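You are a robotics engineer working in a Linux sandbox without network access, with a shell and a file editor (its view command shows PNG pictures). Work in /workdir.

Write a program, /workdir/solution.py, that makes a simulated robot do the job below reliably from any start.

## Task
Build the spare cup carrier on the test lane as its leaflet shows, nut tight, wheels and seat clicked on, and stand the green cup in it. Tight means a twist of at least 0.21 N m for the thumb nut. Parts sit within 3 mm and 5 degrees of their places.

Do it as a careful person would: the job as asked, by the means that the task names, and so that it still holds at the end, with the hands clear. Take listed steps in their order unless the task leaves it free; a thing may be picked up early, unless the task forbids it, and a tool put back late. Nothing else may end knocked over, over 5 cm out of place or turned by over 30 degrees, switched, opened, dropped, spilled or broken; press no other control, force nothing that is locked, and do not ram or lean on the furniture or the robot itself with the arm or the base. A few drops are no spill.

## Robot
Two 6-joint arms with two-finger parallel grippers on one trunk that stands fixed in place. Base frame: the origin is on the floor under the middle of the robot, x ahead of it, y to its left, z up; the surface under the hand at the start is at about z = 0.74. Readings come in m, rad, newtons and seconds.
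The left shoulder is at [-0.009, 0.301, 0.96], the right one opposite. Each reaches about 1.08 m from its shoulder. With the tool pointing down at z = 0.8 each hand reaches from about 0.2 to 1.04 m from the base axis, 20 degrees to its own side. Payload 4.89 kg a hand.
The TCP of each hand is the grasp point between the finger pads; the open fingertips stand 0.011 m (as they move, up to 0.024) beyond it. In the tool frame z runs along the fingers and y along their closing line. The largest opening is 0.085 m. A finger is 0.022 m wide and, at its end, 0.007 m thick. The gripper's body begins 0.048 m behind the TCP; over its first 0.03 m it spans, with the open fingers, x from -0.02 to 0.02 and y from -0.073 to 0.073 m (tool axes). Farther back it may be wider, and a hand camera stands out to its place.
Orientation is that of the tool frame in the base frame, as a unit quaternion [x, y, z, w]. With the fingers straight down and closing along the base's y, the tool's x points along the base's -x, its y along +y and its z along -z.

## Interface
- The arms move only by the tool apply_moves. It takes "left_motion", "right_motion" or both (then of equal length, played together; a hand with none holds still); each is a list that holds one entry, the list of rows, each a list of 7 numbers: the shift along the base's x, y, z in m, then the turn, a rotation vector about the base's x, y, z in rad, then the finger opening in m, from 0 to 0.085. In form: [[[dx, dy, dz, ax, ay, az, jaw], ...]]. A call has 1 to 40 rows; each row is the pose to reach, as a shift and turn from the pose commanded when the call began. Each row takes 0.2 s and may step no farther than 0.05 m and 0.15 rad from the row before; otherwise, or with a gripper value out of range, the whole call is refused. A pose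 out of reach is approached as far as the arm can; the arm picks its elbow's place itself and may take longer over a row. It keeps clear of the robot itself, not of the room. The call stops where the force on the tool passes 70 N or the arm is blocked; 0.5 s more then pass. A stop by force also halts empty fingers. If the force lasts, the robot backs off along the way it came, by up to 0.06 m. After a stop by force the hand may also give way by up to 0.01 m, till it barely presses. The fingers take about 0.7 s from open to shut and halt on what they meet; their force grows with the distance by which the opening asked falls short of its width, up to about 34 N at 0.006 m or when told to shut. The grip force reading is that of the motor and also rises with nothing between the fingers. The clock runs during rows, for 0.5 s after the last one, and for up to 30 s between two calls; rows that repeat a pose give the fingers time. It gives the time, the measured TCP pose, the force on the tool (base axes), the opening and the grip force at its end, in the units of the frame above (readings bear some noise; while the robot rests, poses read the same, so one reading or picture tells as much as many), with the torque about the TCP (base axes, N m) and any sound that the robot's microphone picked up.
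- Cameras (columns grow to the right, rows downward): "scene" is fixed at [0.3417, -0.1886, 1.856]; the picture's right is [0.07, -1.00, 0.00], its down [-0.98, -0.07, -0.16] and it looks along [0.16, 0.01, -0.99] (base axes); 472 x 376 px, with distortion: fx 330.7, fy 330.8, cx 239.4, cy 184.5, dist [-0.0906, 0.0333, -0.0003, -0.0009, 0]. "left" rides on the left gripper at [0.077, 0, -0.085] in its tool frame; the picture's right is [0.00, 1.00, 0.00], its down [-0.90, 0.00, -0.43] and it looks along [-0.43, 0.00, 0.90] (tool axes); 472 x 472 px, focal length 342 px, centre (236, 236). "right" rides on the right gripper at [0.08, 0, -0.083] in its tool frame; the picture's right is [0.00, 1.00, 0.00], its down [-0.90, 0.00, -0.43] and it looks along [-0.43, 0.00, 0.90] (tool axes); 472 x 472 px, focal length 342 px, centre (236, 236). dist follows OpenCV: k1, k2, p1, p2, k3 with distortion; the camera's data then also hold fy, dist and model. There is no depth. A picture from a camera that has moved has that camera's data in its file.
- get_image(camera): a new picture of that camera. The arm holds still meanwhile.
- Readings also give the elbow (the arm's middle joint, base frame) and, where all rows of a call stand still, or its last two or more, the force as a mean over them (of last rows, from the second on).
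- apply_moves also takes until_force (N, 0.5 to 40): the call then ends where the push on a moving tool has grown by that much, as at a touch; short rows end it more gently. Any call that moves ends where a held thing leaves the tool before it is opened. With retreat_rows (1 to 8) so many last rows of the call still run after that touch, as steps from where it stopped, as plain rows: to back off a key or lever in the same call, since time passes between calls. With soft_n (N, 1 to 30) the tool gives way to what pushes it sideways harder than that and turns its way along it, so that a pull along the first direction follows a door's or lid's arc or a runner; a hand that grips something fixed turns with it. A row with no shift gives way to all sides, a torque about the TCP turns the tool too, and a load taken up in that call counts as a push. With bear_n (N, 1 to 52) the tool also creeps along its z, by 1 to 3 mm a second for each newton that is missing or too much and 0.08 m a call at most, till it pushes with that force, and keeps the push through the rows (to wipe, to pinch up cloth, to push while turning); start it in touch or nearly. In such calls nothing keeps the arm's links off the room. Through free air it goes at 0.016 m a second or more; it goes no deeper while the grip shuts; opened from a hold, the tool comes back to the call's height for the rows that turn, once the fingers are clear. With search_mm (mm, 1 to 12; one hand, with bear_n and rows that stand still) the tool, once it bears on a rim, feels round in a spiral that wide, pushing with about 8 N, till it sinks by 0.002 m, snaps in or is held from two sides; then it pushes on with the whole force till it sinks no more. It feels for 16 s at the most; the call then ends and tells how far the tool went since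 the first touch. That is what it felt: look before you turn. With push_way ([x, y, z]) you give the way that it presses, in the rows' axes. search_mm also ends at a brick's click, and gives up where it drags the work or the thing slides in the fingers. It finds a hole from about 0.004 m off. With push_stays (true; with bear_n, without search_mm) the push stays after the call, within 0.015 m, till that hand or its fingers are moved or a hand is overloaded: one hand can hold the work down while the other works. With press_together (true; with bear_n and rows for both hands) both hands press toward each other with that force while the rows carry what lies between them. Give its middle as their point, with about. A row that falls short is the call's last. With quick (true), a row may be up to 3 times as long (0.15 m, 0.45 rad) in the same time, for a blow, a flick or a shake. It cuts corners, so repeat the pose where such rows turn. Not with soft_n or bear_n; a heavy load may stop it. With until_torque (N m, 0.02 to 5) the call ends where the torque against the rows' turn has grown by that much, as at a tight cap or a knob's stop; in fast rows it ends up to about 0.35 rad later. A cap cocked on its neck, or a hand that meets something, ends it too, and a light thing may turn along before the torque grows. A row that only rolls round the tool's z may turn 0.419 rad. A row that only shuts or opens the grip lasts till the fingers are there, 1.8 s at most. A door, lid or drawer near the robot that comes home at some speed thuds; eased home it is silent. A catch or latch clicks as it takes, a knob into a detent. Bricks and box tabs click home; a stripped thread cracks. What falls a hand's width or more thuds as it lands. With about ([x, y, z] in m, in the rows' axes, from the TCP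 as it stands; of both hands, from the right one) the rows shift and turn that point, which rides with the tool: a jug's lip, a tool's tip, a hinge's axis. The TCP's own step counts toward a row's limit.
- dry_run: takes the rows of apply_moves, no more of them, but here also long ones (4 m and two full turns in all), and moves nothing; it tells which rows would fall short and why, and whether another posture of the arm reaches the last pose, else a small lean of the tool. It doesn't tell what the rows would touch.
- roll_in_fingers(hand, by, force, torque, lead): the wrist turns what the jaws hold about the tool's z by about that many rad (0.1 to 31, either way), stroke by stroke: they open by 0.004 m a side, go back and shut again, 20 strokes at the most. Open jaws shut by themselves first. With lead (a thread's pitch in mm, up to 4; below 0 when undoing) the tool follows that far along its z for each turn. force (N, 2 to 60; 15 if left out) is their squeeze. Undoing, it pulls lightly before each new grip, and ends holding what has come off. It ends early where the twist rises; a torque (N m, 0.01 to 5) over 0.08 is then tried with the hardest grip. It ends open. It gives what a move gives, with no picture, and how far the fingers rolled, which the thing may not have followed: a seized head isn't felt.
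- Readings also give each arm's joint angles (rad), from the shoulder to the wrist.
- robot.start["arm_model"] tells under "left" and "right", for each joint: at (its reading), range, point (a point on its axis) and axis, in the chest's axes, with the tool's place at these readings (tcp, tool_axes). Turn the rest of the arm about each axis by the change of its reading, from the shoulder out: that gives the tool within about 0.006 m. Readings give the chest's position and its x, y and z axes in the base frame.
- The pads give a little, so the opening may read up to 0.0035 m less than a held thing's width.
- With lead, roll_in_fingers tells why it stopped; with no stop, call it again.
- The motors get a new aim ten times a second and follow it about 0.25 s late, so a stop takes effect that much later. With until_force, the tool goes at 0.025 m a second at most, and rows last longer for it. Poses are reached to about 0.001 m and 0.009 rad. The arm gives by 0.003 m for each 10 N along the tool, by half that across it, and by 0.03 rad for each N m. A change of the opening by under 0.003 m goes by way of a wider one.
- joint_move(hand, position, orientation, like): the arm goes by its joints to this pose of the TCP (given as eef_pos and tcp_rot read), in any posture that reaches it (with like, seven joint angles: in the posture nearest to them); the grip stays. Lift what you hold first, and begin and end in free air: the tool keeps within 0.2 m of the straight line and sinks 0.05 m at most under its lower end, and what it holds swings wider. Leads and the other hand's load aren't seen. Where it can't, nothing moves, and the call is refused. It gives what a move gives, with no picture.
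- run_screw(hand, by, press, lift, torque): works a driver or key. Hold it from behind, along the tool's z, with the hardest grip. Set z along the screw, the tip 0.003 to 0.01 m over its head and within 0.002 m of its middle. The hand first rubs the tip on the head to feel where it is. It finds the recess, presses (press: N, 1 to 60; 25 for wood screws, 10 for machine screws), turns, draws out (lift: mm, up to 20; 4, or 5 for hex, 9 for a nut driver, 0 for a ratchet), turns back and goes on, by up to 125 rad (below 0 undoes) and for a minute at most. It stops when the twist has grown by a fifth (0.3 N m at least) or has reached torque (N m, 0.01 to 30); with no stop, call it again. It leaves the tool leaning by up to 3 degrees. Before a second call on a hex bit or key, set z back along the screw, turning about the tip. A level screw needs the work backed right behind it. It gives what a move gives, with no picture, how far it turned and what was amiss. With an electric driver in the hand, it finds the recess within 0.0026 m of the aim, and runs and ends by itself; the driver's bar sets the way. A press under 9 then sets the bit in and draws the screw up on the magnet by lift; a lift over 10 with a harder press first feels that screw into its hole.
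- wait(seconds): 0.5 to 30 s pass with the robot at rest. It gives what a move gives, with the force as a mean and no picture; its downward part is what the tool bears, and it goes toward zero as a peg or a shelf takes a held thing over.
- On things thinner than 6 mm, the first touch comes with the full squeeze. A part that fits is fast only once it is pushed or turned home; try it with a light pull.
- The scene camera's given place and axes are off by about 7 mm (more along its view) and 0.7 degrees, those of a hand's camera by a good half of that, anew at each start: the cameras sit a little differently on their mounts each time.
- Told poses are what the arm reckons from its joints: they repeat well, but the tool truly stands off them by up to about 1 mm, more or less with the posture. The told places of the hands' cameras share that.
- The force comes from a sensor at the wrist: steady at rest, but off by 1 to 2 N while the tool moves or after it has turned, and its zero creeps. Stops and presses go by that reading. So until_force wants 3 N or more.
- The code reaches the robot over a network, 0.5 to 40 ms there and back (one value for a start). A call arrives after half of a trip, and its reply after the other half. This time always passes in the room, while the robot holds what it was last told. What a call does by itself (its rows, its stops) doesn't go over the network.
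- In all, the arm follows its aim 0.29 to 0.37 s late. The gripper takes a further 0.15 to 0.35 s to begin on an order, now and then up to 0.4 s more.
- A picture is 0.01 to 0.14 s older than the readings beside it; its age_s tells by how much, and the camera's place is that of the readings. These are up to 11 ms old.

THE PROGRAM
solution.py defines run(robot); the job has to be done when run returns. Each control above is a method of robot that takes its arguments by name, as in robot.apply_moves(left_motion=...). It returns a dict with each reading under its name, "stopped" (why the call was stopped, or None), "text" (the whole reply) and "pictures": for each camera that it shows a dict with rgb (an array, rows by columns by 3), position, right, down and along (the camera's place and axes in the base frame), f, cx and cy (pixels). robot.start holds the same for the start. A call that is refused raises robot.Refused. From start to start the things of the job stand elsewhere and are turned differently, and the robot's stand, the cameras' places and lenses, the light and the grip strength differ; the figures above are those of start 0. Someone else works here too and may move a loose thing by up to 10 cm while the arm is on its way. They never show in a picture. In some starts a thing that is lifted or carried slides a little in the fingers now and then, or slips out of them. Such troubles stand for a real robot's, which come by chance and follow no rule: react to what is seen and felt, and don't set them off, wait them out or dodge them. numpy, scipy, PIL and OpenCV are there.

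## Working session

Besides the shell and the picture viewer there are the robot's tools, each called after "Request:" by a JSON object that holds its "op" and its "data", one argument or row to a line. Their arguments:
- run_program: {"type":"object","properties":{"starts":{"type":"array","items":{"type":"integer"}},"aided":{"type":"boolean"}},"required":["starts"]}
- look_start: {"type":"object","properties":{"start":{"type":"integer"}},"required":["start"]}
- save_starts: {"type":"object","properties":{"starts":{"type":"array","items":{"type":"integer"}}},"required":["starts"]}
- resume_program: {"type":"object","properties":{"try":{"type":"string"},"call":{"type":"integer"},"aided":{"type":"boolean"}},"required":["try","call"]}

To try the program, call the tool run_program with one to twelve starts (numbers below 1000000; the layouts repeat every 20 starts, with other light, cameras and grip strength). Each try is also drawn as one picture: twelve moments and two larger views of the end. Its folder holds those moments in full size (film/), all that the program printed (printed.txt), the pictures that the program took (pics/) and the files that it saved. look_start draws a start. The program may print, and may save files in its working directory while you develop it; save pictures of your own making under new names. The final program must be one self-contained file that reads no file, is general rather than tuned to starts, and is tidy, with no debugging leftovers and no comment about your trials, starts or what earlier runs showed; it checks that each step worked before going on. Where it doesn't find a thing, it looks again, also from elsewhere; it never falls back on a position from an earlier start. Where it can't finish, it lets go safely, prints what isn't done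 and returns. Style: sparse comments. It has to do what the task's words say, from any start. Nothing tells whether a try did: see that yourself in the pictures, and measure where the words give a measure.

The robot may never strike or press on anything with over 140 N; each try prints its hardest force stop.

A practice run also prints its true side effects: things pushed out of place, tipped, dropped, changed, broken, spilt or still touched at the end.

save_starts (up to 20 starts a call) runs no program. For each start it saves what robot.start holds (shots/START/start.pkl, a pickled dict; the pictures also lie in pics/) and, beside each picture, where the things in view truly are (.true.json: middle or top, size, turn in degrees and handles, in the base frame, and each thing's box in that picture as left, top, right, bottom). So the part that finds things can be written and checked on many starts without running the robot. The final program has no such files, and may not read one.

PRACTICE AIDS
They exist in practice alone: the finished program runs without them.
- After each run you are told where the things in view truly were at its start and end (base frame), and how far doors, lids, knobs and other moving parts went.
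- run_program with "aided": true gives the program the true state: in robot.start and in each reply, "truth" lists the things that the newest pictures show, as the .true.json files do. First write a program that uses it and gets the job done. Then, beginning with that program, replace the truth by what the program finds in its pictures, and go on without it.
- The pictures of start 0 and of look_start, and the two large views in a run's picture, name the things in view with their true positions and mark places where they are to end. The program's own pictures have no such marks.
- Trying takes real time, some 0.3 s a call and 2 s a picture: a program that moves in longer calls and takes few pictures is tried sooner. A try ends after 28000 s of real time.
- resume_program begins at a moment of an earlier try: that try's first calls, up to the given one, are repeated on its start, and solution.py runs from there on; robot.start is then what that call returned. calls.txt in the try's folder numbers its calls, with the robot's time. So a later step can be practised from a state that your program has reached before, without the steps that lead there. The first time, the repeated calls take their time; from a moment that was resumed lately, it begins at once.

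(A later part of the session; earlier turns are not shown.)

```bash
cd /workdir && cat src/c_vision.py src/d_arm.py
```

```text
def camera_pose(picture):
    axes = np.array([picture['right'], picture['down'], picture['along']]).T
    return Pose(picture['position'], Rotation.from_matrix(axes).as_matrix())


class View:
    """One picture of a hand's camera, with its edges."""

    def __init__(self, picture, arm):
        self.reported, self.arm, self.jaw = camera_pose(picture), arm, arm.width
        self.f, self.centre = picture['f'], np.array([picture['cx'], picture['cy']]) - 0.5
        self.rgb = np.asarray(picture['rgb'], np.float32)[..., :3]
        self.log = cv2.GaussianBlur(np.log(self.rgb + 12), (0, 0), 0.6)
        smooth = cv2.GaussianBlur(self.log, (0, 0), 0.6)
        slope = cv2.Sobel(smooth, -1, 1, 0, scale=1 / 8) + 1j * cv2.Sobel(smooth, -1, 0, 1, scale=1 / 8)
        doubled = np.mean(slope ** 2, axis=2)
        size = np.sqrt(np.abs(doubled))
        grain = cv2.medianBlur(np.clip(size * 2000, 0, 255).astype(np.uint8), 31) / np.float32(2000)
        self.grain = np.hypot(np.minimum(grain, 0.03), 0.004)
        crest = np.maximum(size - 0.8 * cv2.GaussianBlur(size, (0, 0), 2.5), 0) ** 2
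        self.lines = doubled / (size ** 2 + 1e-12) * crest / (crest + (1.5 * self.grain) ** 2)
        self.light = cv2.GaussianBlur(self.rgb.mean(axis=2), (0, 0), 4)
        self.free = self.beside_fingers()

    @property
    def told(self):
        return Pose(self.reported.p + self.arm.offset, self.reported.R)

    @property
    def pose(self):
        return self.told * self.arm.mount_error

    @property
    def tool(self):
        return self.told * self.arm.mount.inv()

    def pixels(self, P):
        q = self.pose.inv()(P)
        return q[..., :2] / np.maximum(q[..., 2:], 0.01) * self.f + self.centre

    def beside_fingers(self):
        free = np.zeros(self.light.shape, np.uint8)
        free[2:-25, 2:-2] = 1
        for side in SIDES:
            cuts = self.pixels(self.tool(finger_sections(self.jaw, side))).round().astype(np.int32)
            for pair in zip(cuts, cuts[1:]):
                cv2.fillConvexPoly(free, cv2.convexHull(np.vstack(pair)), 0)
        return cv2.erode(free, np.ones((7, 7) if self.arm.calibrated else (25, 9), np.uint8))

    def at(self, image, uv):
        col = np.clip(np.rint(uv[..., 0]).astype(int), 0, image.shape[1] - 1)
        row = np.clip(np.rint(uv[..., 1]).astype(int), 0, image.shape[0] - 1)
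        return image[row, col]

    def sees(self, P, others=()):
        seen = self.at(self.free, self.pixels(P)) > 0
        for shape, pose in others:
            if seen.any():
                seen[seen] = ~shape.hides(pose.inv()(P[seen]), pose.inv()(self.pose.p))
        return seen

    def edges(self, shape, pose, others=()):
        """The visible edge points of a shape, with their pixels and their normals in the picture."""
        P, along = shape.edges(pose.inv()(self.pose.p))
        P, along = pose(P), along @ pose.R.T
        seen = self.sees(P, [(shape, pose), *others])
        P, uv = P[seen], self.pixels(P[seen])
        way = self.pixels(P + 1e-4 * along[seen]) - uv
        return P, uv, way[:, ::-1] * [-1, 1] / norm(way)[:, None]

    def seek(self, uv, normal, span):
        """How far along each normal the picture's edge lies, and how clear it is."""
        steps = np.arange(-span - 1, span + 1.01, 0.5)
        along = normal[:, ::-1] * [-1, 1]
        profile = 0
        for aside in (-1.5, 0, 1.5):
            grid = uv[:, None] + steps[:, None] * normal[:, None] + aside * along[:, None]
            profile = profile + cv2.remap(self.log, grid.astype(np.float32), None, cv2.INTER_CUBIC) / 3
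        slope, steps = norm(profile[:, 2:] - profile[:, :-2]), steps[2:-2]
        before, here, after = slope[:, :-2], slope[:, 1:-1], slope[:, 2:]
        merit = ((here >= after) & (here > before)) * np.minimum(here, 0.5) * np.exp(-1.4 * (steps / span) ** 2)
        best = np.arange(len(uv)), merit.argmax(axis=1)
        a, b, c = before[best], here[best], after[best]
        shift = steps[best[1]] + np.clip(0.25 * (a - c) / np.minimum(a - 2 * b + c, -1e-6), -0.5, 0.5)
        return shift, (merit[best] > 0) * b ** 2 / (b ** 2 + 0.08 ** 2 + (5 * self.at(self.grain, uv)) ** 2)

    def plan_lines(self):
        """Edge directions as they would run on a level plane, and how much each pixel counts."""
        rows, cols = np.indices(self.light.shape, np.float32)
        angle = np.angle(self.lines) / 2
        c, s = np.cos(angle), np.sin(angle)
        lean = -(c * (cols - self.centre[0]) + s * (rows - self.centre[1])) / self.f
        normal = np.dstack([c, s, lean]) @ self.pose.R[:2].T
        lines = np.abs(self.lines) * np.exp(2j * np.arctan2(normal[..., 1], normal[..., 0]))
        weight = self.free * np.clip(self.light / 50, 0.1, 1)
        return np.dstack([lines.real * weight, lines.imag * weight, weight]).astype(np.float32)


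def support(shape, pose, views, others=(), shifts=np.zeros((1, 3))):
    """For each shift of the shape, how well the pictures show its edges (1 at best)."""
    total, count = np.zeros(len(shifts)), np.full(len(shifts), 3.0)
    for view in views:
        P, _, normal = view.edges(shape, pose, others)
        uv = view.pixels(P + shifts[:, None])
        weight = view.at(view.free, uv) * np.clip(view.at(view.light, uv) / 50, 0.1, 1)
        chamfer = (0.35 * MM * view.f / norm(P - view.pose.p))[:, None] * normal
        agreement = [(view.at(view.lines, uv + k * chamfer) * (normal @ [1, -1j]) ** 2).real for k in (-1, 0, 1)]
        total += np.sum(weight * np.max(agreement, axis=0), axis=1)
        count += weight.sum(axis=1)
    return total / count


def fit(shape, pose, views, loose, others=(), spans=(3, 2.5, 2, 1.5, 1.5), axes=np.eye(3), prior=None):
    """Moves a shape onto the pictures' edges; loose tells how far it may shift and turn about the axes."""
    frame = np.kron(np.eye(2), axes)
    stiffness = frame @ np.diag(1 / np.square(loose)) @ frame.T
    prior = prior or pose
    for span in spans:
        H, g = stiffness.copy(), stiffness @ np.r_[prior.p - pose.p, turn_of(prior.R @ pose.R.T)]
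        for view in views:
            P, uv, normal = view.edges(shape, pose, others)
            if len(P) < 4:
                continue
            shift, weight = view.seek(uv, normal, span)
            weight *= 0.4 / (1 + (shift / (0.4 * span)) ** 2)
            q = view.pose.inv()(P)
            pull = np.c_[normal, -np.sum(normal * q[:, :2], axis=1) / q[:, 2]] * view.f / q[:, 2:] @ view.pose.R.T
            J = np.c_[pull, np.cross(P - pose.p, pull)]
            H += J.T @ (J * weight[:, None])
            g += J.T @ (weight * shift)
        step = np.linalg.solve(H, g)
        pose = pose.moved(step[:3], step[3:])
    return pose, H


class Plan:
    """The edges of several pictures laid over each other on level planes."""

    def __init__(self, views, low, high, cell):
        self.views = [(view, view.plan_lines()) for view in views]
        self.low, self.cell = np.array(low, float), cell
        self.size = np.ceil((np.array(high) - low) / cell).astype(int)
        self.levels = {}

    def level(self, z):
        if z not in self.levels:
            total = np.zeros((*self.size, 3), np.float32)
            for view, lines in self.views:
                camera = np.array([[view.f, 0, view.centre[0]], [0, view.f, view.centre[1]], [0, 0, 1]])
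                plane = np.c_[[0, self.cell, 0], [self.cell, 0, 0], np.r_[self.low, z] - view.pose.p]
                warp = camera @ view.pose.R.T @ plane
                blurred = cv2.GaussianBlur(lines, (0, 0), 0.4 * self.cell * view.f / abs(plane[2, 2]))
                ahead = np.add.outer(warp[2, 1] * np.arange(self.size[0]), warp[2, 0] * np.arange(self.size[1]))
                total += (ahead + warp[2, 2] > 0)[..., None] * cv2.warpPerspective(
                    blurred, warp, tuple(self.size[::-1]), flags=cv2.INTER_LINEAR | cv2.WARP_INVERSE_MAP)
            self.levels[z] = total / np.maximum(total[..., 2:], 0.5)
        return self.levels[z]

    def match(self, rims, base, yaw):
        """How well level rims, turned by yaw, fit the edges at each place."""
        reach = int(max(norm(P[:, :2]).max() for P, _ in rims) / self.cell) + 2
        stamps = {}
        for P, along in rims:
            stamp = stamps.setdefault(round(base + P[0, 2], 3), np.zeros((2 * reach + 1,) * 2 + (3,), np.float32))
            cells = np.rint(P @ spin(yaw).T / self.cell).astype(int) + reach
            doubled = -((along[:, 0] + 1j * along[:, 1]) * np.exp(1j * yaw)) ** 2
            np.add.at(stamp, (cells[:, 0], cells[:, 1]), np.c_[doubled.real, doubled.imag, np.ones(len(P))])
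        real, imag, seen = (sum(cv2.filter2D(self.level(z)[..., k], -1, stamp[..., k], borderType=cv2.BORDER_CONSTANT)
                                for z, stamp in stamps.items()) for k in range(3))
        return (real + imag) / np.maximum(seen, 0.6 * sum(len(P) for P, _ in rims))

    def search(self, rims, base, yaws, count, apart):
        """The best few places for level rims."""
        best, turned = np.full(self.size, -1.0), np.zeros(self.size)
        for yaw in yaws:
            score = self.match(rims, base, yaw)
            turned[score > best] = yaw
            best = np.maximum(best, score)
        peaks = np.argwhere((best == ndimage.maximum_filter(best, int(apart / self.cell) | 1)) & (best > 0.1))
        peaks = sorted(map(tuple, peaks), key=lambda cell: -best[cell])[:count]
        return [(best[cell], Pose([*(self.low + self.cell * np.array(cell)), base], spin(turned[cell])))
                for cell in peaks]


class Trouble(Exception):
    """Something went otherwise than planned."""


OPEN = 0.085
DOWN = np.diag([-1.0, 1.0, -1.0])
BALL = np.array([way for way in itertools.product((-1, 0, 1), repeat=3) if np.abs(way).sum() in (1, 3)], float)
BALL /= norm(BALL)[:, None]


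def attitude(yaw, lean=0.0, roll=0.0):
    """The tool pointing down, leant about its closing line (camera up) and rolled across it."""
    return spin(yaw) @ turn([roll, 0, 0]) @ turn([0, lean, 0]) @ DOWN


def swing_and_yaw(R):
    axis = np.cross(-UP, R[:, 2])
    swing = axis / max(norm(axis), 1e-9) * np.arctan2(norm(axis), -R[2, 2])
    return swing, Pose((0, 0, 0), turn(-swing) @ R @ DOWN).yaw


def straight(start, end, step=0.04):
    shift, rotvec = end.p - start.p, turn_of(end.R @ start.R.T)
    count = int(max(1, np.ceil(norm(shift) / step), np.ceil(norm(rotvec) / 0.1)))
    return [start.moved(shift * k / count, rotvec * k / count) for k in range(1, count + 1)]


def sweep(start, end, laps, timing):
    """A straight way on which the tool turns early, evenly or late, with some extra laps of yaw."""
    (swing0, yaw0), (swing1, yaw1) = swing_and_yaw(start.R), swing_and_yaw(end.R)
    yaw = wrap(yaw1 - yaw0) + 2 * np.pi * laps
    share = 1.0 if timing == 0 else 0.5
    count = int(max(1, np.ceil(norm(end.p - start.p) / 0.035), np.ceil((abs(yaw) + norm(swing1 - swing0)) / 0.13 / share)))
    poses = []
    for k in np.arange(1, count + 1) / count:
        done = np.clip((k - 0.5 * (timing > 0)) / share, 0, 1)
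        R = turn(swing0 + done * (swing1 - swing0)) @ attitude(yaw0 + done * yaw)
        poses.append(Pose(start.p + k * (end.p - start.p), R))
    return poses


@functools.lru_cache(None)
def hand_points(jaw_mm):
    """Points on the fingers, and on the rest of the gripper, in the tool frame."""
    points = []
    for side in SIDES:
        cuts = finger_sections(jaw_mm * MM, side)
        for low, high in zip(cuts, cuts[1:]):
            for k in np.arange(0, 1, 4 * MM / (low[0, 2] - high[0, 2])):
                a, b, c, d = low + k * (high - low)
                for s, t in itertools.product(np.linspace(0, 1, 3), np.linspace(0, 1, 7)):
                    if s != 0.5 or t in (0, 1) or not points or (k == 0 and low is cuts[0]):
                        points.append((a + s * (b - a)) * (1 - t) + (d + s * (c - d)) * t)
    palm = [(x, y, -48) for x in (-20, 0, 20) for y in np.linspace(-40, 40, 7)]
    body = [(r * np.cos(a), r * np.sin(a), z) for r, z in ((30, -66), (40, -78), (43, -90), (43, -110), (43, -135))
            for a in np.linspace(0, 2 * np.pi, 14, endpoint=False)]
    camera = [np.add(at, radius * BALL) for at, radius in (((50, 0, -105), 18), ((84, 0, -97), 26))]
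    return np.array(points), np.vstack([palm, body, *camera]) * MM


class Arm:
    def __init__(self, robot, side):
        self.robot, self.side = robot, side
        self.inward = 1 if side == 'right' else -1
        self.base = np.add(robot.start['chest position'], robot.start['arm_model'][side]['point'][0])
        self.offset = np.zeros(3)
        self.note(robot.start)
        self.jaw = OPEN
        self.calibrated, self.mount_error = False, Pose((0, 0, 0))
        self.mount = self.pose.inv() * camera_pose(robot.start['pictures'][side])
        self.load = None
        self.home = Pose(self.base + [0.29, 0.08 * self.inward - 0.04, 0.1], attitude(0))
        self.keep_off = np.zeros((0, 3))

    def note(self, reply):
        side = self.side
        turned = Rotation.from_quat(reply[side + '_tcp_rot']).as_matrix()
        self.pose = self.aim = Pose(reply[side + '_eef_pos'] + self.offset, turned)
        self.width, self.stopped, self.text = reply[side + '_grip_width'], reply['stopped'], reply['text']

    def rebase(self, offset):
        self.offset, self.base = offset, self.base + offset
        self.pose = self.aim = self.aim.moved(offset)

    def look(self):
        return View(self.robot.get_image(camera=self.side)['pictures'][self.side], self)

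    def play(self, poses, **options):
        """Runs poses as the rows of one call and tells whether it came to their end."""
        rows = [[*map(float, pose.p - self.aim.p), *map(float, turn_of(pose.R @ self.aim.R.T)), float(self.jaw)]
                for pose in poses]
        self.note(self.robot.apply_moves(**{self.side + '_motion': [rows]}, **options))
        if 'out of reach' in self.text:
            self.stopped = self.stopped or 'out of reach'
        if not self.stopped and 'bear_n' not in options:
            lag = self.pose.p - poses[-1].p, turn_of(self.pose.R @ poses[-1].R.T)
            share = 0.4 if norm(lag[0]) < 1.5 * MM and norm(lag[1]) < 0.02 else 0
            self.aim = poses[-1].moved(share * lag[0], share * lag[1])
        return not self.stopped

    def follow(self, poses, **options):
        while poses:
            angles = [norm(turn_of(pose.R @ self.aim.R.T)) for pose in poses[:40]]
            count = next((k for k, angle in enumerate(angles) if angle > 1.9), len(angles))
            if not self.play(poses[:count], **options):
                return False
            poses = poses[count:]
        return True

    def move(self, poses):
        goal = poses[-1]
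        if self.follow(poses) and norm(self.pose.p - goal.p) > 1.2 * MM:
            if self.play([self.aim] * 3) and norm(self.pose.p - goal.p) > 1.2 * MM:
                self.aim = self.pose
                self.follow(straight(self.aim, goal))
        if self.stopped or norm(self.pose.p - goal.p) > 5 * MM:
            self.aim = self.pose
            raise Trouble(f'the {self.side} arm did not get through ({self.stopped})')

    def feel(self, goal, force, step=2 * MM):
        """Moves to the goal until something is touched, and tells whether that happened."""
        return not self.follow(straight(self.aim, goal, step), until_force=force)

    def withdraw(self, pose):
        self.move(straight(self.aim, pose, 0.012))

    def grip(self, jaw):
        self.jaw = jaw
        self.play([self.aim])

    def joints(self, pose):
        """The elbow and wrist points and the last joint's angle for a tool pose, or None out of reach."""
        third = pose.p - 0.242 * pose.R[:, 2]
        x, y = (third - self.base)[:2]
        if np.hypot(x, y) < 0.25:
            return None
        heading = np.arctan2(y, x) - self.inward * np.arcsin(0.134 / np.hypot(x, y))
        ahead, across = spin(heading).T[:2]
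        axis = np.cross(pose.R[:, 2], across)
        if norm(axis) < 0.35:
            return None
        axis /= norm(axis)
        second = third - 0.1 * axis
        first = second - self.inward * 0.127 * across
        out, up = (first - self.base) @ ahead, first[2] - self.base[2]
        stretch = np.hypot(out, up)
        twist = np.arctan2(np.cross(axis, pose.R[:, 0]) @ pose.R[:, 2], -axis @ pose.R[:, 0])
        if not 0.18 < stretch < 0.811 or abs(twist) > 2.98:
            return None
        rise = np.arctan2(up, out) + np.arccos((0.425 ** 2 + stretch ** 2 - 0.392 ** 2) / (0.85 * stretch))
        elbow = self.base + 0.425 * (np.cos(rise) * ahead + np.sin(rise) * UP)
        spine = [elbow + k * (first - elbow) for k in np.linspace(0, 1, 7)]
        spine += [(first + second) / 2, second, second - 0.015 * axis, third, third - 0.015 * pose.R[:, 2],
                  third + 0.06 * pose.R[:, 2]]
        if (norm(self.keep_off[:, None] - [*spine, pose([0, 0, -0.06]), pose(self.mount.p)]) < 0.14).any():
            return None
        return np.array(spine), twist, stretch
```

```bash
cd /workdir && cat src/e_room.py src/f_bench.py
```

```text
class Thing:
    def __init__(self, kind, pose):
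        self.kind, self.shape, self.pose = kind, SHAPES[kind], pose
        self.fixed = False

    @property
    def body(self):
        return self.shape, self.pose

    @property
    def points(self):
        return self.pose(self.shape.points)

    def overlaps(self, other):
        a, b = (cv2.convexHull(np.float32(thing.points[:, :2] / MM)) for thing in (self, other))
        return cv2.intersectConvexConvex(a, b)[0] > 0.3 * min(cv2.contourArea(a), cv2.contourArea(b))


class Relief:
    """Height maps of all that stands in the room, widened by several margins."""
    LOW, SIZE = np.array([-0.1, -0.95]), (1500, 1800)

    def __init__(self, things, walls, leaflet, floor=TABLE):
        height = np.full(self.SIZE, floor, np.float32)
        for thing in things:
            self.draw(height, thing, hollow=thing.pose.tilt < 0.1)
        for point, outward in walls:
            along = np.cross(UP, outward)
            self.fill(height, [point + a * along + b * outward for a in (-3, 3) for b in (-8 * MM, 3)], 3.0)
        if leaflet is not None:
            half = leaflet.shape.solids[0].half
            for up in np.arange(0, 2 * half[0], 5 * MM):
                strip = leaflet.pose([(up + a, s * (half[1] + 6 * MM), 0) for a in (-5 * MM, 0.1) for s in SIDES])
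                self.fill(height, strip, leaflet.pose([up + 10 * MM, 0, 0])[2])
        self.close = cv2.dilate(height, cv2.getStructuringElement(cv2.MORPH_CROSS, (3, 3)))
        self.easy = cv2.dilate(height, cv2.getStructuringElement(cv2.MORPH_ELLIPSE, (9, 9)))
        for thing in things:
            self.draw(height, thing, hollow=False)
        self.wide = cv2.dilate(height, np.ones((19, 19), np.uint8))
        self.aloft = cv2.dilate(height, np.ones((35, 35), np.uint8))
        for thing in things:
            if not thing.fixed:  # someone may have moved it since it was seen
                self.fill(self.aloft, circle(thing.pose.p, thing.shape.reach + 0.11, 0)[0], thing.points[:, 2].max())

    def cells(self, P):
        return (np.asarray(P)[..., :2] - self.LOW) / MM

    def fill(self, height, outline, z, hole=None):
        cells = self.cells(outline)
        low = np.clip(np.floor(cells.min(axis=0)).astype(int), 0, self.SIZE)
        high = np.clip(np.ceil(cells.max(axis=0)).astype(int) + 1, 0, self.SIZE)
        if (high <= low).any():
            return
        mask = np.zeros(high - low, np.uint8)
        for points, value in ((outline, 1), (hole, 0)):
            if points is not None:
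                corners = np.rint((self.cells(points) - low)[:, ::-1] * 8).astype(np.int32)
                cv2.fillConvexPoly(mask, cv2.convexHull(corners), value, shift=3)
        patch = height[low[0]:high[0], low[1]:high[1]]
        patch[mask > 0] = np.maximum(patch[mask > 0], z)

    def draw(self, height, thing, hollow):
        for solid in thing.shape.solids:
            outline = thing.pose(np.vstack([P for P, _ in solid.outlines()]))
            bore = getattr(solid, 'bore', 0) * hollow
            hole = thing.pose(circle(solid.at, bore - 0.5 * MM, solid.z1)[0]) if bore > 0.02 else None
            self.fill(height, outline, outline[:, 2].max(), hole)

    def above(self, height, P):
        cells = np.clip(np.rint(self.cells(P)).astype(int), 0, np.subtract(self.SIZE, 1))
        return np.min(P[..., 2] - height[cells[..., 0], cells[..., 1]])

    def admits(self, arm, pose, jaw):
        """What it costs to have the hand at this pose, or None where it cannot be."""
        joints = arm.joints(pose)
        if joints is None or self.above(self.wide, joints[0][:, None] + 0.052 * BALL) < 5 * MM:
            return None
        fingers, rest = map(pose, hand_points(round(jaw / MM)))
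        if self.above(self.close, fingers) < 0.3 * MM or self.above(self.wide, rest) < 3 * MM:
            return None
        cramped = self.above(self.easy, fingers) < 0.3 * MM
        return 0.6 * cramped + 20 * max(joints[2] - 0.79, 0) + max(abs(joints[1]) - 2.5, 0)

    def lets_pass(self, arm, poses, aloft):
        fingers, rest = hand_points(round(max(arm.jaw, arm.width) / MM))
        hand = np.vstack([fingers[::9], rest[:21]])
        if arm.load:
            hand = np.vstack([hand, arm.load.in_hand(arm.load.shape.points[::3])])
        last = None
        for pose in poses:
            joints = arm.joints(pose)
            if joints is None or (last is not None and abs(joints[1] - last) > 1):
                return False
            last = joints[1]
            if self.above(self.easy, np.vstack([*(joints[0][:, None] + 0.05 * BALL), pose(rest)])) < 0:
                return False
            if aloft and (self.above(self.aloft, pose(hand)) < 12 * MM or self.above(self.aloft, pose(rest)) < 5 * MM):
                return False
        return True

    def way(self, arm, start, goal):
        """Poses that lead up, over everything and down to the goal, or None."""
        lowest = min(start.p[2], goal.p[2])
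        for level in np.arange(lowest, max(start.p[2], goal.p[2], 1.0) + 0.02, 0.015):
            a, b = (pose.moved(max(level - pose.p[2], 0) * UP) for pose in (start, goal))
            if not (self.lets_pass(arm, [a], True) and self.lets_pass(arm, [b], True)):
                continue
            up = straight(start, a, 0.025) if a.p[2] > start.p[2] else []
            down = straight(b, goal, 0.025) if b.p[2] > goal.p[2] else []
            for timing, laps in itertools.product((0, -1, 1), (0, -1, 1)):
                over = sweep(a, b, laps, timing)
                if (len(over) < 110 and self.lets_pass(arm, [a, *over], True)
                        and self.lets_pass(arm, [*up, a], False) and self.lets_pass(arm, [b, *down], False)):
                    return up + over + down
        return None


LANE = SHAPES['lane']
ATTITUDES = [attitude(*np.radians(angles)) for angles in
             itertools.product(np.arange(0, 360, 20), (-20, -2, 18, 38), (-22, 0, 22))]


def angle_between(A, B):
    return np.arccos(np.clip((np.sum(A * B) - 1) / 2, -1, 1))


def match_lane(view, pose):
    """Where one picture puts the lane, starting from a place up to 0.03 m off, and how sure that is."""
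    for reach, step in ((30 * MM, 1.5 * MM), (6 * MM, 1 * MM)):
        grid = np.arange(-reach, reach + 1e-6, step)
        shifts = np.array(list(itertools.product(grid, grid[np.abs(grid) < 0.02], (-6 * MM, 0, 6 * MM)))) @ pose.R.T
        pose = pose.moved(shifts[support(LANE, pose, [view], shifts=shifts).argmax()])
        pose, H = fit(LANE, pose, [view], [.01, .01, .01, .02, .02, .05], spans=(4, 3, 2, 2))
        along = np.outer(np.arange(-0.03, 0.03, 0.5 * MM), pose.R[:, 0])
        pose = pose.moved(along[support(LANE, pose, [view], shifts=along).argmax()])
        pose, H = fit(LANE, pose, [view], [.01, .01, .01, .02, .02, .05], spans=(2.5, 2, 1.5, 1.5))
        if support(LANE, pose, [view])[0] > 0.5:
            break
    return pose, H, support(LANE, pose, [view])[0]


class Bench:
    """Knows where things stand and takes the hands about among them."""

    def __init__(self, robot):
        self.robot = robot
        self.left, self.right = self.arms = Arm(robot, 'left'), Arm(robot, 'right')
        self.views = [View(robot.start['pictures'][arm.side], arm) for arm in self.arms]
        self.things, self.walls = [], []
        for arm, other in (self.arms, self.arms[::-1]):
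            hand = other.home([(0, 0, -0.06), (0, 0, -0.12), other.mount.p])
            arm.keep_off = np.vstack([other.joints(other.home)[0], hand])
        self.lane = self.leaflet = None
        self.active = self.right
        self.floor = TABLE + 0.11
        self.drawn = None, None

    @property
    def standing(self):
        return [thing for thing in self.things if all(arm.load is not thing for arm in self.arms)]

    @property
    def relief(self):
        state = [thing.pose for thing in self.standing], self.floor, id(self.walls)
        if state != self.drawn[0]:
            self.drawn = state, Relief(self.standing, self.walls, self.leaflet, self.floor)
        return self.drawn[1]

    def route(self, arm, goal):
        relief, start, escape = self.relief, arm.aim, []
        for k in range(1, 5):
            if not relief.lets_pass(arm, [start], False):
                start = arm.aim.moved([-0.005 * k, 0.012 * k * arm.inward, 0.012 * k])
                escape.append(start)
        poses = relief.way(arm, start, goal)
        for yaw in (0, -1.5, 1.5):
            if poses is None:
                stop = Pose(arm.base + [0.42, 0.24 * arm.inward, 0.02], attitude(yaw))
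                first = relief.way(arm, start, stop)
                second = first and relief.way(arm, stop, goal)
                poses = first + second if second else None
        return poses and escape + poses

    def park(self, arm):
        poses = self.route(arm, arm.home)
        if poses is None:
            raise Trouble(f'the {arm.side} arm finds no way back')
        arm.move(poses)
        self.active = None

    def engage(self, arm):
        if self.active not in (None, arm):
            self.park(self.active)
        self.active = arm

    def travel(self, arm, goal):
        self.engage(arm)
        poses = self.route(arm, goal)
        if poses is None:
            raise Trouble(f'the {arm.side} arm finds no free way')
        arm.move(poses)

    def look_at(self, arm, target, distance, like=None, steer=0.25, unlike=(), slant=0.0):
        """Takes a picture of a point from about this far, with the tool turned about as asked."""
        self.engage(arm)
        like = arm.aim.R if like is None else like
        camera = arm.mount * arm.mount_error
        options = []
        for R, extra in itertools.product(ATTITUDES, (0, 0.04, 0.09)):
            ray = R @ camera.R @ [0, -0.12, 0.993]
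            pose = Pose(target - (distance + extra) * ray - R @ camera.p, R)
            cost = 2.5 * (np.arccos(min(-ray[2], 1)) - slant) ** 2 + steer * angle_between(R, like) + 8 * extra
            cost += sum(2 * max(1.3 - angle_between(R, view.tool.R), 0) for view in unlike)
            options.append((cost, pose))
        relief, tries = self.relief, 0
        for _, pose in sorted(options, key=lambda option: option[0]):
            if relief.admits(arm, pose, OPEN) is None or not relief.lets_pass(arm, [pose], True):
                continue
            if not arm.load:
                arm.jaw = OPEN
            poses, tries = self.route(arm, pose), tries + 1
            if poses:
                arm.move(poses)
                return arm.look()
            if tries > 8:
                break
        raise Trouble(f'the {arm.side} hand finds no place to look from')

    def find_lane(self):
        for shift in [None, (0, -0.1, 0.02), (0.1, 0, 0.02), (-0.15, 0.15, 0)]:
            if shift:
                self.left.move(straight(self.left.aim, self.left.aim.moved(shift)))
                self.views.append(self.left.look())
            view = self.views[-1 if shift else 0]
            plan = Plan([view], view.pose.p[:2] - [0.2, 0.45], view.pose.p[:2] + [0.55, 0.45], 3 * MM)
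            places = plan.search(LANE.tops, TABLE, np.radians(np.arange(2, 180, 4)), 2, 0.05)
            pose, _, score = max((match_lane(view, pose) for _, pose in places), key=lambda m: m[2], default=(0, 0, 0))
            if score > 0.42:
                yaw = np.pi / 2 + wrap(pose.yaw - np.pi / 2, np.pi)
                self.lane = Thing('lane', Pose([*pose.p[:2], TABLE], spin(yaw)))
                self.lane.fixed = True
                self.things.append(self.lane)
                return
        raise Trouble('the test lane was not found')

    def find_lines(self, views, low, high, length, yaw):
        plan = Plan(views, self.lane.pose.p[:2] + low, self.lane.pose.p[:2] + high, 2 * MM)
        return plan.search([segment((-length / 2, 0, 0), (length / 2, 0, 0))], TABLE,
                           yaw + np.radians([-1, 0, 1]), 12, 0.03)

    def find_walls(self, views):
        """Takes the table's right edge and the top of the leaflet as limits for the arms."""
        along, back = self.lane.pose.R[:, 0], -self.lane.pose.R[:, 1]
        lines = self.find_lines(views, (-0.4, -0.9), (0.4, -0.3), 0.24, self.lane.pose.yaw + np.pi / 2)
        edges = [pose.p for score, pose in lines if score > max(0.3, 0.75 * lines[0][0])]
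        self.walls = [(max(edges, key=lambda p: p @ along), -along)] if edges else self.walls[:1]
        if self.leaflet:
            self.walls.append((self.leaflet.pose([2 * self.leaflet.shape.solids[0].half[0], 0, 0]), back))

    def find_leaflet(self):
        lines = self.find_lines(self.views, (0.1, -0.4), (0.4, 0.4), 0.4, self.lane.pose.yaw)
        if lines and lines[0][0] > 0.22:
            shape, foot = SHAPES['leaflet'], lines[0][1]
            pose = Pose(foot.p, spin(foot.yaw - np.pi / 2) @ turn([0, -np.pi / 3, 0]))
            shifts = np.outer(np.arange(-0.15, 0.15, MM), pose.R[:, 1])
            pose = pose.moved(shifts[support(shape, pose, self.views, shifts=shifts).argmax()])
            self.leaflet = Thing('leaflet', fit(shape, pose, self.views, [.005, .005, .0005, .001, .005, .02])[0])

    def calibrate(self, arm):
        """Finds how the camera really sits on the hand, from pictures of the lane from all sides."""
        middle = self.lane.pose.p + 0.02 * UP
        heading = np.arctan2(*(middle - arm.base)[1::-1])
        views = []
        for twist, lean in ((0, 0), (-1.4, 0.65), (-2.7, 0.3), (-1.4, 0), (0, 0.6), (1.4, 0), (2.7, 0.3), (1.4, 0.6)):
            views.append(self.look_at(arm, middle, 0.23, attitude(heading + twist, lean), steer=6, unlike=views[-1:]))
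        self.views += views
        self.adjust(arm, views)

    def adjust(self, arm, views):
        matches = [(view, *match_lane(view, self.lane.pose)) for view in views]
        matches = [match[:3] for match in matches if match[3] > 0.42]
        if len(matches) < 4:
            raise Trouble(f'the {arm.side} camera does not see the lane well')
        x, told = np.zeros(12), self.lane.pose

        def misfit(x):
            error, lane = Pose(x[:3], turn(x[3:6])), told.moved(x[6:9], x[9:])
            terms = [x / [.006, .006, .006, .012, .012, .012, .02, .02, .0007, .002, .002, .05]]
            for (view, pose, _), weight in zip(matches, weights):
                expected = view.pose * (view.told * error).inv() * lane
                terms.append(weight @ np.r_[expected.p - pose.p, turn_of(expected.R @ pose.R.T)])
            return np.concatenate(terms)

        for span in (2.5, 2, 2, 1.5, 1.5, 1.5):
            slack = np.diag([0.15 * MM] * 3 + [1e-3] * 3) ** 2
            weights = [np.linalg.cholesky(np.linalg.inv(np.linalg.inv(H) + slack)).T for _, _, H in matches]
            x = least_squares(misfit, x, x_scale=1e-3, loss='soft_l1', f_scale=2.5).x
            arm.mount_error, lane = Pose(x[:3], turn(x[3:6])), told.moved(x[6:9], x[9:])
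            matches = [(view, *fit(LANE, lane, [view], [1] * 6, spans=[span])) for view, _, _ in matches]
        # Both arms take the lane for their common reference.
        first = not any(other.calibrated for other in self.arms)
        self.lane.pose = Pose([*(lane if first else told).p[:2], TABLE], spin(lane.yaw))
        arm.rebase(self.lane.pose.p - lane.p)
        arm.calibrated = True
        for view in self.views:
            view.free = view.beside_fingers()

    def survey(self):
        self.find_lane()
        self.find_walls(self.views[1:2])
        for arm, spots in ((self.left, [(0.14, 0.05), (0.16, 0.3), (-0.14, 0.28), (-0.17, 0.03)]),
                           (self.right, [(-0.17, -0.12), (0.16, -0.12), (0.2, -0.35), (0.02, -0.33), (-0.17, -0.35)])):
            self.calibrate(arm)
            for spot in spots:
                self.views.append(self.look_at(arm, self.lane.pose.p + [*spot, 0], 0.37, steer=0.1))
        self.find_leaflet()
        self.find_walls(self.views)
```

```bash
cd /workdir && cat src/g_scout.py src/h_grasps.py
```

```text
LARGE = {'cup': 1, 'drum': 1, 'sled': 1, 'seat': 1, 'seal': 1, 'clamp': 1}
SMALL = {'nut': 1, 'weight': 2, 'wheel': 4, 'slug': 2}
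TINTS = {'nut': (0.6, 0, -0.6), 'wheel': (-1.2, 0, 1.2), 'slug': (0.8, -0.8, 0)}
ON_TABLE = [3 * MM, 3 * MM, 0.7 * MM, 0.002, 0.002, 0.05]
REST_HEIGHT = 9.7 * MM


def tint_fits(thing, views, others):
    """Whether a coloured part has its colour, judged against what lies around it."""
    if thing.kind not in TINTS:
        return True
    solid, contrasts = thing.shape.solids[0], []
    skin = np.vstack([circle((0, 0), (solid.r + solid.bore) / 2, solid.z1)[0],
                      *[circle((0, 0), solid.r, k * solid.z1)[0] for k in (0.35, 0.7)]])
    ground = np.vstack([circle(thing.pose(solid.z1 / 2 * UP), solid.r + d, thing.points[:, 2].min())[0]
                        for d in (8 * MM, 13 * MM)])
    for view in views:
        samples = [P[view.sees(P, [thing.body, *others])] for P in (thing.pose(skin), ground)]
        if min(map(len, samples)) > 12:
            own, beside = (view.at(view.log, view.pixels(P)) @ TINTS[thing.kind] for P in samples)
            contrasts.append(np.percentile(own, 75) - np.median(beside))
    return bool(contrasts) and np.mean(contrasts) > 0.2


class Scout(Bench):
    """Finds the parts."""

    def around(self, thing):
        return [other.body for other in self.standing if other is not thing and other.kind != 'rest'
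                and norm(other.pose.p - thing.pose.p) < other.shape.reach + thing.shape.reach + 0.08]

    def has_room(self, thing):
        others = [other for other in [*self.things, self.leaflet] if other and other.kind != 'rest']
        inside = all((thing.pose.p - point) @ outward < 0.01 for point, outward in self.walls)
        return inside and not any(thing.overlaps(other) for other in others)

    def candidates(self, kind, plan, base, count):
        """Things of a kind that the pictures show and that are not known yet, each with its score."""
        shape, found = SHAPES[kind], []
        yaws = np.arange(0, np.pi, 1.6 * plan.cell / shape.reach)
        central = [rim for rim in shape.tops if norm(rim[0][:, :2].mean(axis=0)) < MM]
        rims, tried = (shape.tops, yaws) if kind in ('sled', 'clamp') else (central, [0])
        places = plan.search(rims, base, tried, 60, 0.015)
        guesses = (Thing(kind, pose) for score, pose in places if score > 0.18)
        for thing in itertools.islice(filter(self.has_room, guesses), count + 3):
            pose, others = thing.pose, self.around(thing)
            views = [view for view, _ in plan.views if view.sees(thing.points[::5]).mean() > 0.3]
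            views = sorted(views, key=lambda view: -view.sees(thing.points[::5], others).mean()
                           / (0.3 + norm(view.pose.p - pose.p)))[:6]
            if kind == 'drum':
                pose = max((Pose(pose.p, spin(yaw)) for yaw in yaws),
                           key=lambda turned: support(shape, turned, views[:3])[0])
            thing.pose = fit(shape, pose, views, ON_TABLE, others, spans=(4, 3, 2, 2, 1.5))[0]
            if tint_fits(thing, views, others):
                found.append((support(shape, thing.pose, views, others)[0], thing))
        return found

    def missing(self):
        return {kind: lack for kind, count in {**LARGE, **SMALL}.items()
                if (lack := count - sum(thing.kind == kind for thing in self.things))}

    def collect(self, views, low, high, least=0.27):
        """Adds the missing parts that the pictures show within an area."""
        for kinds, cell in ((LARGE, 2.2 * MM), (SMALL, 1.25 * MM)):
            plan, found = Plan(views, low, high, cell), []
            for kind, lack in self.missing().items():
                for base in (TABLE + REST_HEIGHT, TABLE) if kind == 'seal' else (TABLE,):
                    found += self.candidates(kind, plan, base, lack) if kind in kinds else []
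            for score, thing in sorted(found, key=lambda entry: -entry[0]):
                if score > least and thing.kind in self.missing() and self.has_room(thing):
                    self.things.append(thing)
                    if thing.pose.p[2] > TABLE + REST_HEIGHT / 2:
                        self.things = [other for other in self.things if other.kind != 'rest']
                        self.things.append(Thing('rest', Pose([*thing.pose.p[:2], TABLE])))

    def nearest_arm(self, point):
        return min(self.arms, key=lambda arm: norm((point - arm.base)[:2]) + 0.1 * (arm is not self.active))

    def search_table(self):
        """Looks over the table, closer each time, till all parts are known."""
        middle = self.lane.pose.p
        for distance, slant in ((0.3, 0.0), (0.24, 0.4)):
            step, views = 0.7 * distance, []
            for y in np.arange(-0.42, 0.42, step):
                for x in np.arange(-0.22, 0.3, step):
                    spot = middle + [x, y, 0]
                    if self.missing():
                        try:
                            views.append(self.look_at(self.nearest_arm(spot), spot, distance, steer=0.1, slant=slant))
                        except Trouble:
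                            continue
                        self.collect(views[-5:], spot[:2] - 0.22, spot[:2] + 0.22, least=0.36)
        if self.missing():
            raise Trouble('not found: ' + ', '.join(self.missing()))

    def find_parts(self):
        self.collect(self.views, self.lane.pose.p[:2] - [0.38, 0.54], self.lane.pose.p[:2] + [0.38, 0.48])
        self.search_table()
        self.views, self.floor = [], TABLE

    def find_again(self, thing):
        """Forgets where a part was and looks for it, first around that place."""
        spot, views = np.r_[thing.pose.p[:2], TABLE], []
        self.things.remove(thing)
        self.floor = TABLE + thing.shape.high
        for distance, slant in ((0.3, 0.0), (0.26, 0.3), (0.2, 0.3)):
            views.append(self.look_at(self.nearest_arm(spot), spot, distance, unlike=views, slant=slant))
            if len(views) > 1:
                self.collect(views, spot[:2] - 0.2, spot[:2] + 0.2, least=0.33)
                if not self.missing():
                    break
        if self.missing():
            raise Trouble('lost ' + thing.kind)
        self.floor = TABLE


class Grasp:
    """The tool's pose in the frame of the part that it holds."""

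    def __init__(self, width, tip, yaw, lean, out=0, aside=0, roll=0, cost=0):
        self.width, self.axial = width * MM, lean == out == aside == 0
        self.cost = cost + 1.6 * abs(lean) + 0.25 * (lean < 0)
        R = attitude(yaw, lean, -np.sign(out) * np.radians(roll))
        low_corner = -np.sign(lean) * R[:, 0]
        shift = min(11 * abs(np.sin(lean)), 8)
        touch = spin(yaw) @ [aside, out, tip + (11 - shift) * abs(np.sin(lean))]
        self.pose = Pose((touch - shift * low_corner) * MM - fingertip(self.width) * R[:, 2], R)
        self.wide, self.ajar = min(self.width + 11 * MM, OPEN), min(self.width + (4 if out else 6) * MM, OPEN)


def grasps(width, tip, yaws=(0,), leans=(0, 10, 20, 30, 40, 50, -10, -20, -30), out=0, **options):
    return [Grasp(width, tip, np.radians(yaw), np.radians(lean), side, **options)
            for yaw in yaws for lean in leans for side in {out, -out}]


def cylinder_grasps(width, tip):
    off_centre = [grasps(width, tip, leans=(0, 15, -15), aside=5 * side, cost=0.45) for side in SIDES]
    return grasps(width, tip) + off_centre[0] + off_centre[1]


GRASPS = {
    'clamp': grasps(26, 1.5, (0, 180)) + grasps(75.8, 18, (90, 270), cost=0.5),
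    'sled': grasps(16, 9, range(0, 360, 15)),
    'wheel': cylinder_grasps(21.5, 4.5),
    'seal': grasps(13, 1.2, leans=(0, 10, 20, 28, -10, -20), out=50.3),
    'drum': grasps(25.4, 6.5, range(0, 360, 15), leans=(0, 10, 20, 30, -10, -20)),
    'nut': cylinder_grasps(27.6, 3),
    'weight': cylinder_grasps(24.9, 8),
    'slug': cylinder_grasps(14, 12),
    'seat': grasps(15.4, 14, out=39.3),
    'cup': grasps(5, 86, out=39.6, roll=7),
}


def same_poses(thing, pose):
    """The poses in which a part looks and serves just as in this one."""
    if not thing.shape.round:
        return [pose, pose * Pose((0, 0, 0), spin(np.pi))]
    yaws = np.radians(np.arange(0, 360, 2 if thing.kind == 'seal' else 7.5))
    return [pose * Pose((0, 0, 0), spin(yaw - pose.yaw)) for yaw in yaws]


class Transfer:
    """One way to bring a part from where it is to a goal."""

    def __init__(self, cost, arm, grasp, start, goal):
        self.cost, self.arm, self.grasp, self.start, self.goal = cost, arm, grasp, start, goal


def transfers(relief, arms, thing, start, goal, grasp):
    """The ways to bring a part from start to goal with this grasp."""
    for arm in arms:
        ends = []
        for pose, jaw in ((start, grasp.wide), (goal.moved(MM * UP), grasp.ajar)):
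            ends.append([])
            for same in same_poses(thing, pose):
                tool = same * grasp.pose
                cost = relief.admits(arm, tool, jaw)
                high = cost is not None and arm.joints(tool.moved(0.08 * UP))
                if high:
                    ends[-1].append((cost, high[1], same))
            if not ends[-1]:
                break
        for cost, twist, same in ends[0] if ends[-1] else ():
            extra, place = min(((other + 0.05 * abs(twist - turned) + 0.04 * abs(turned), place)
                                for other, turned, place in ends[1]), key=lambda entry: entry[0])
            yield Transfer(grasp.cost + cost + extra, arm, grasp, same, place.moved(-MM * UP))
```

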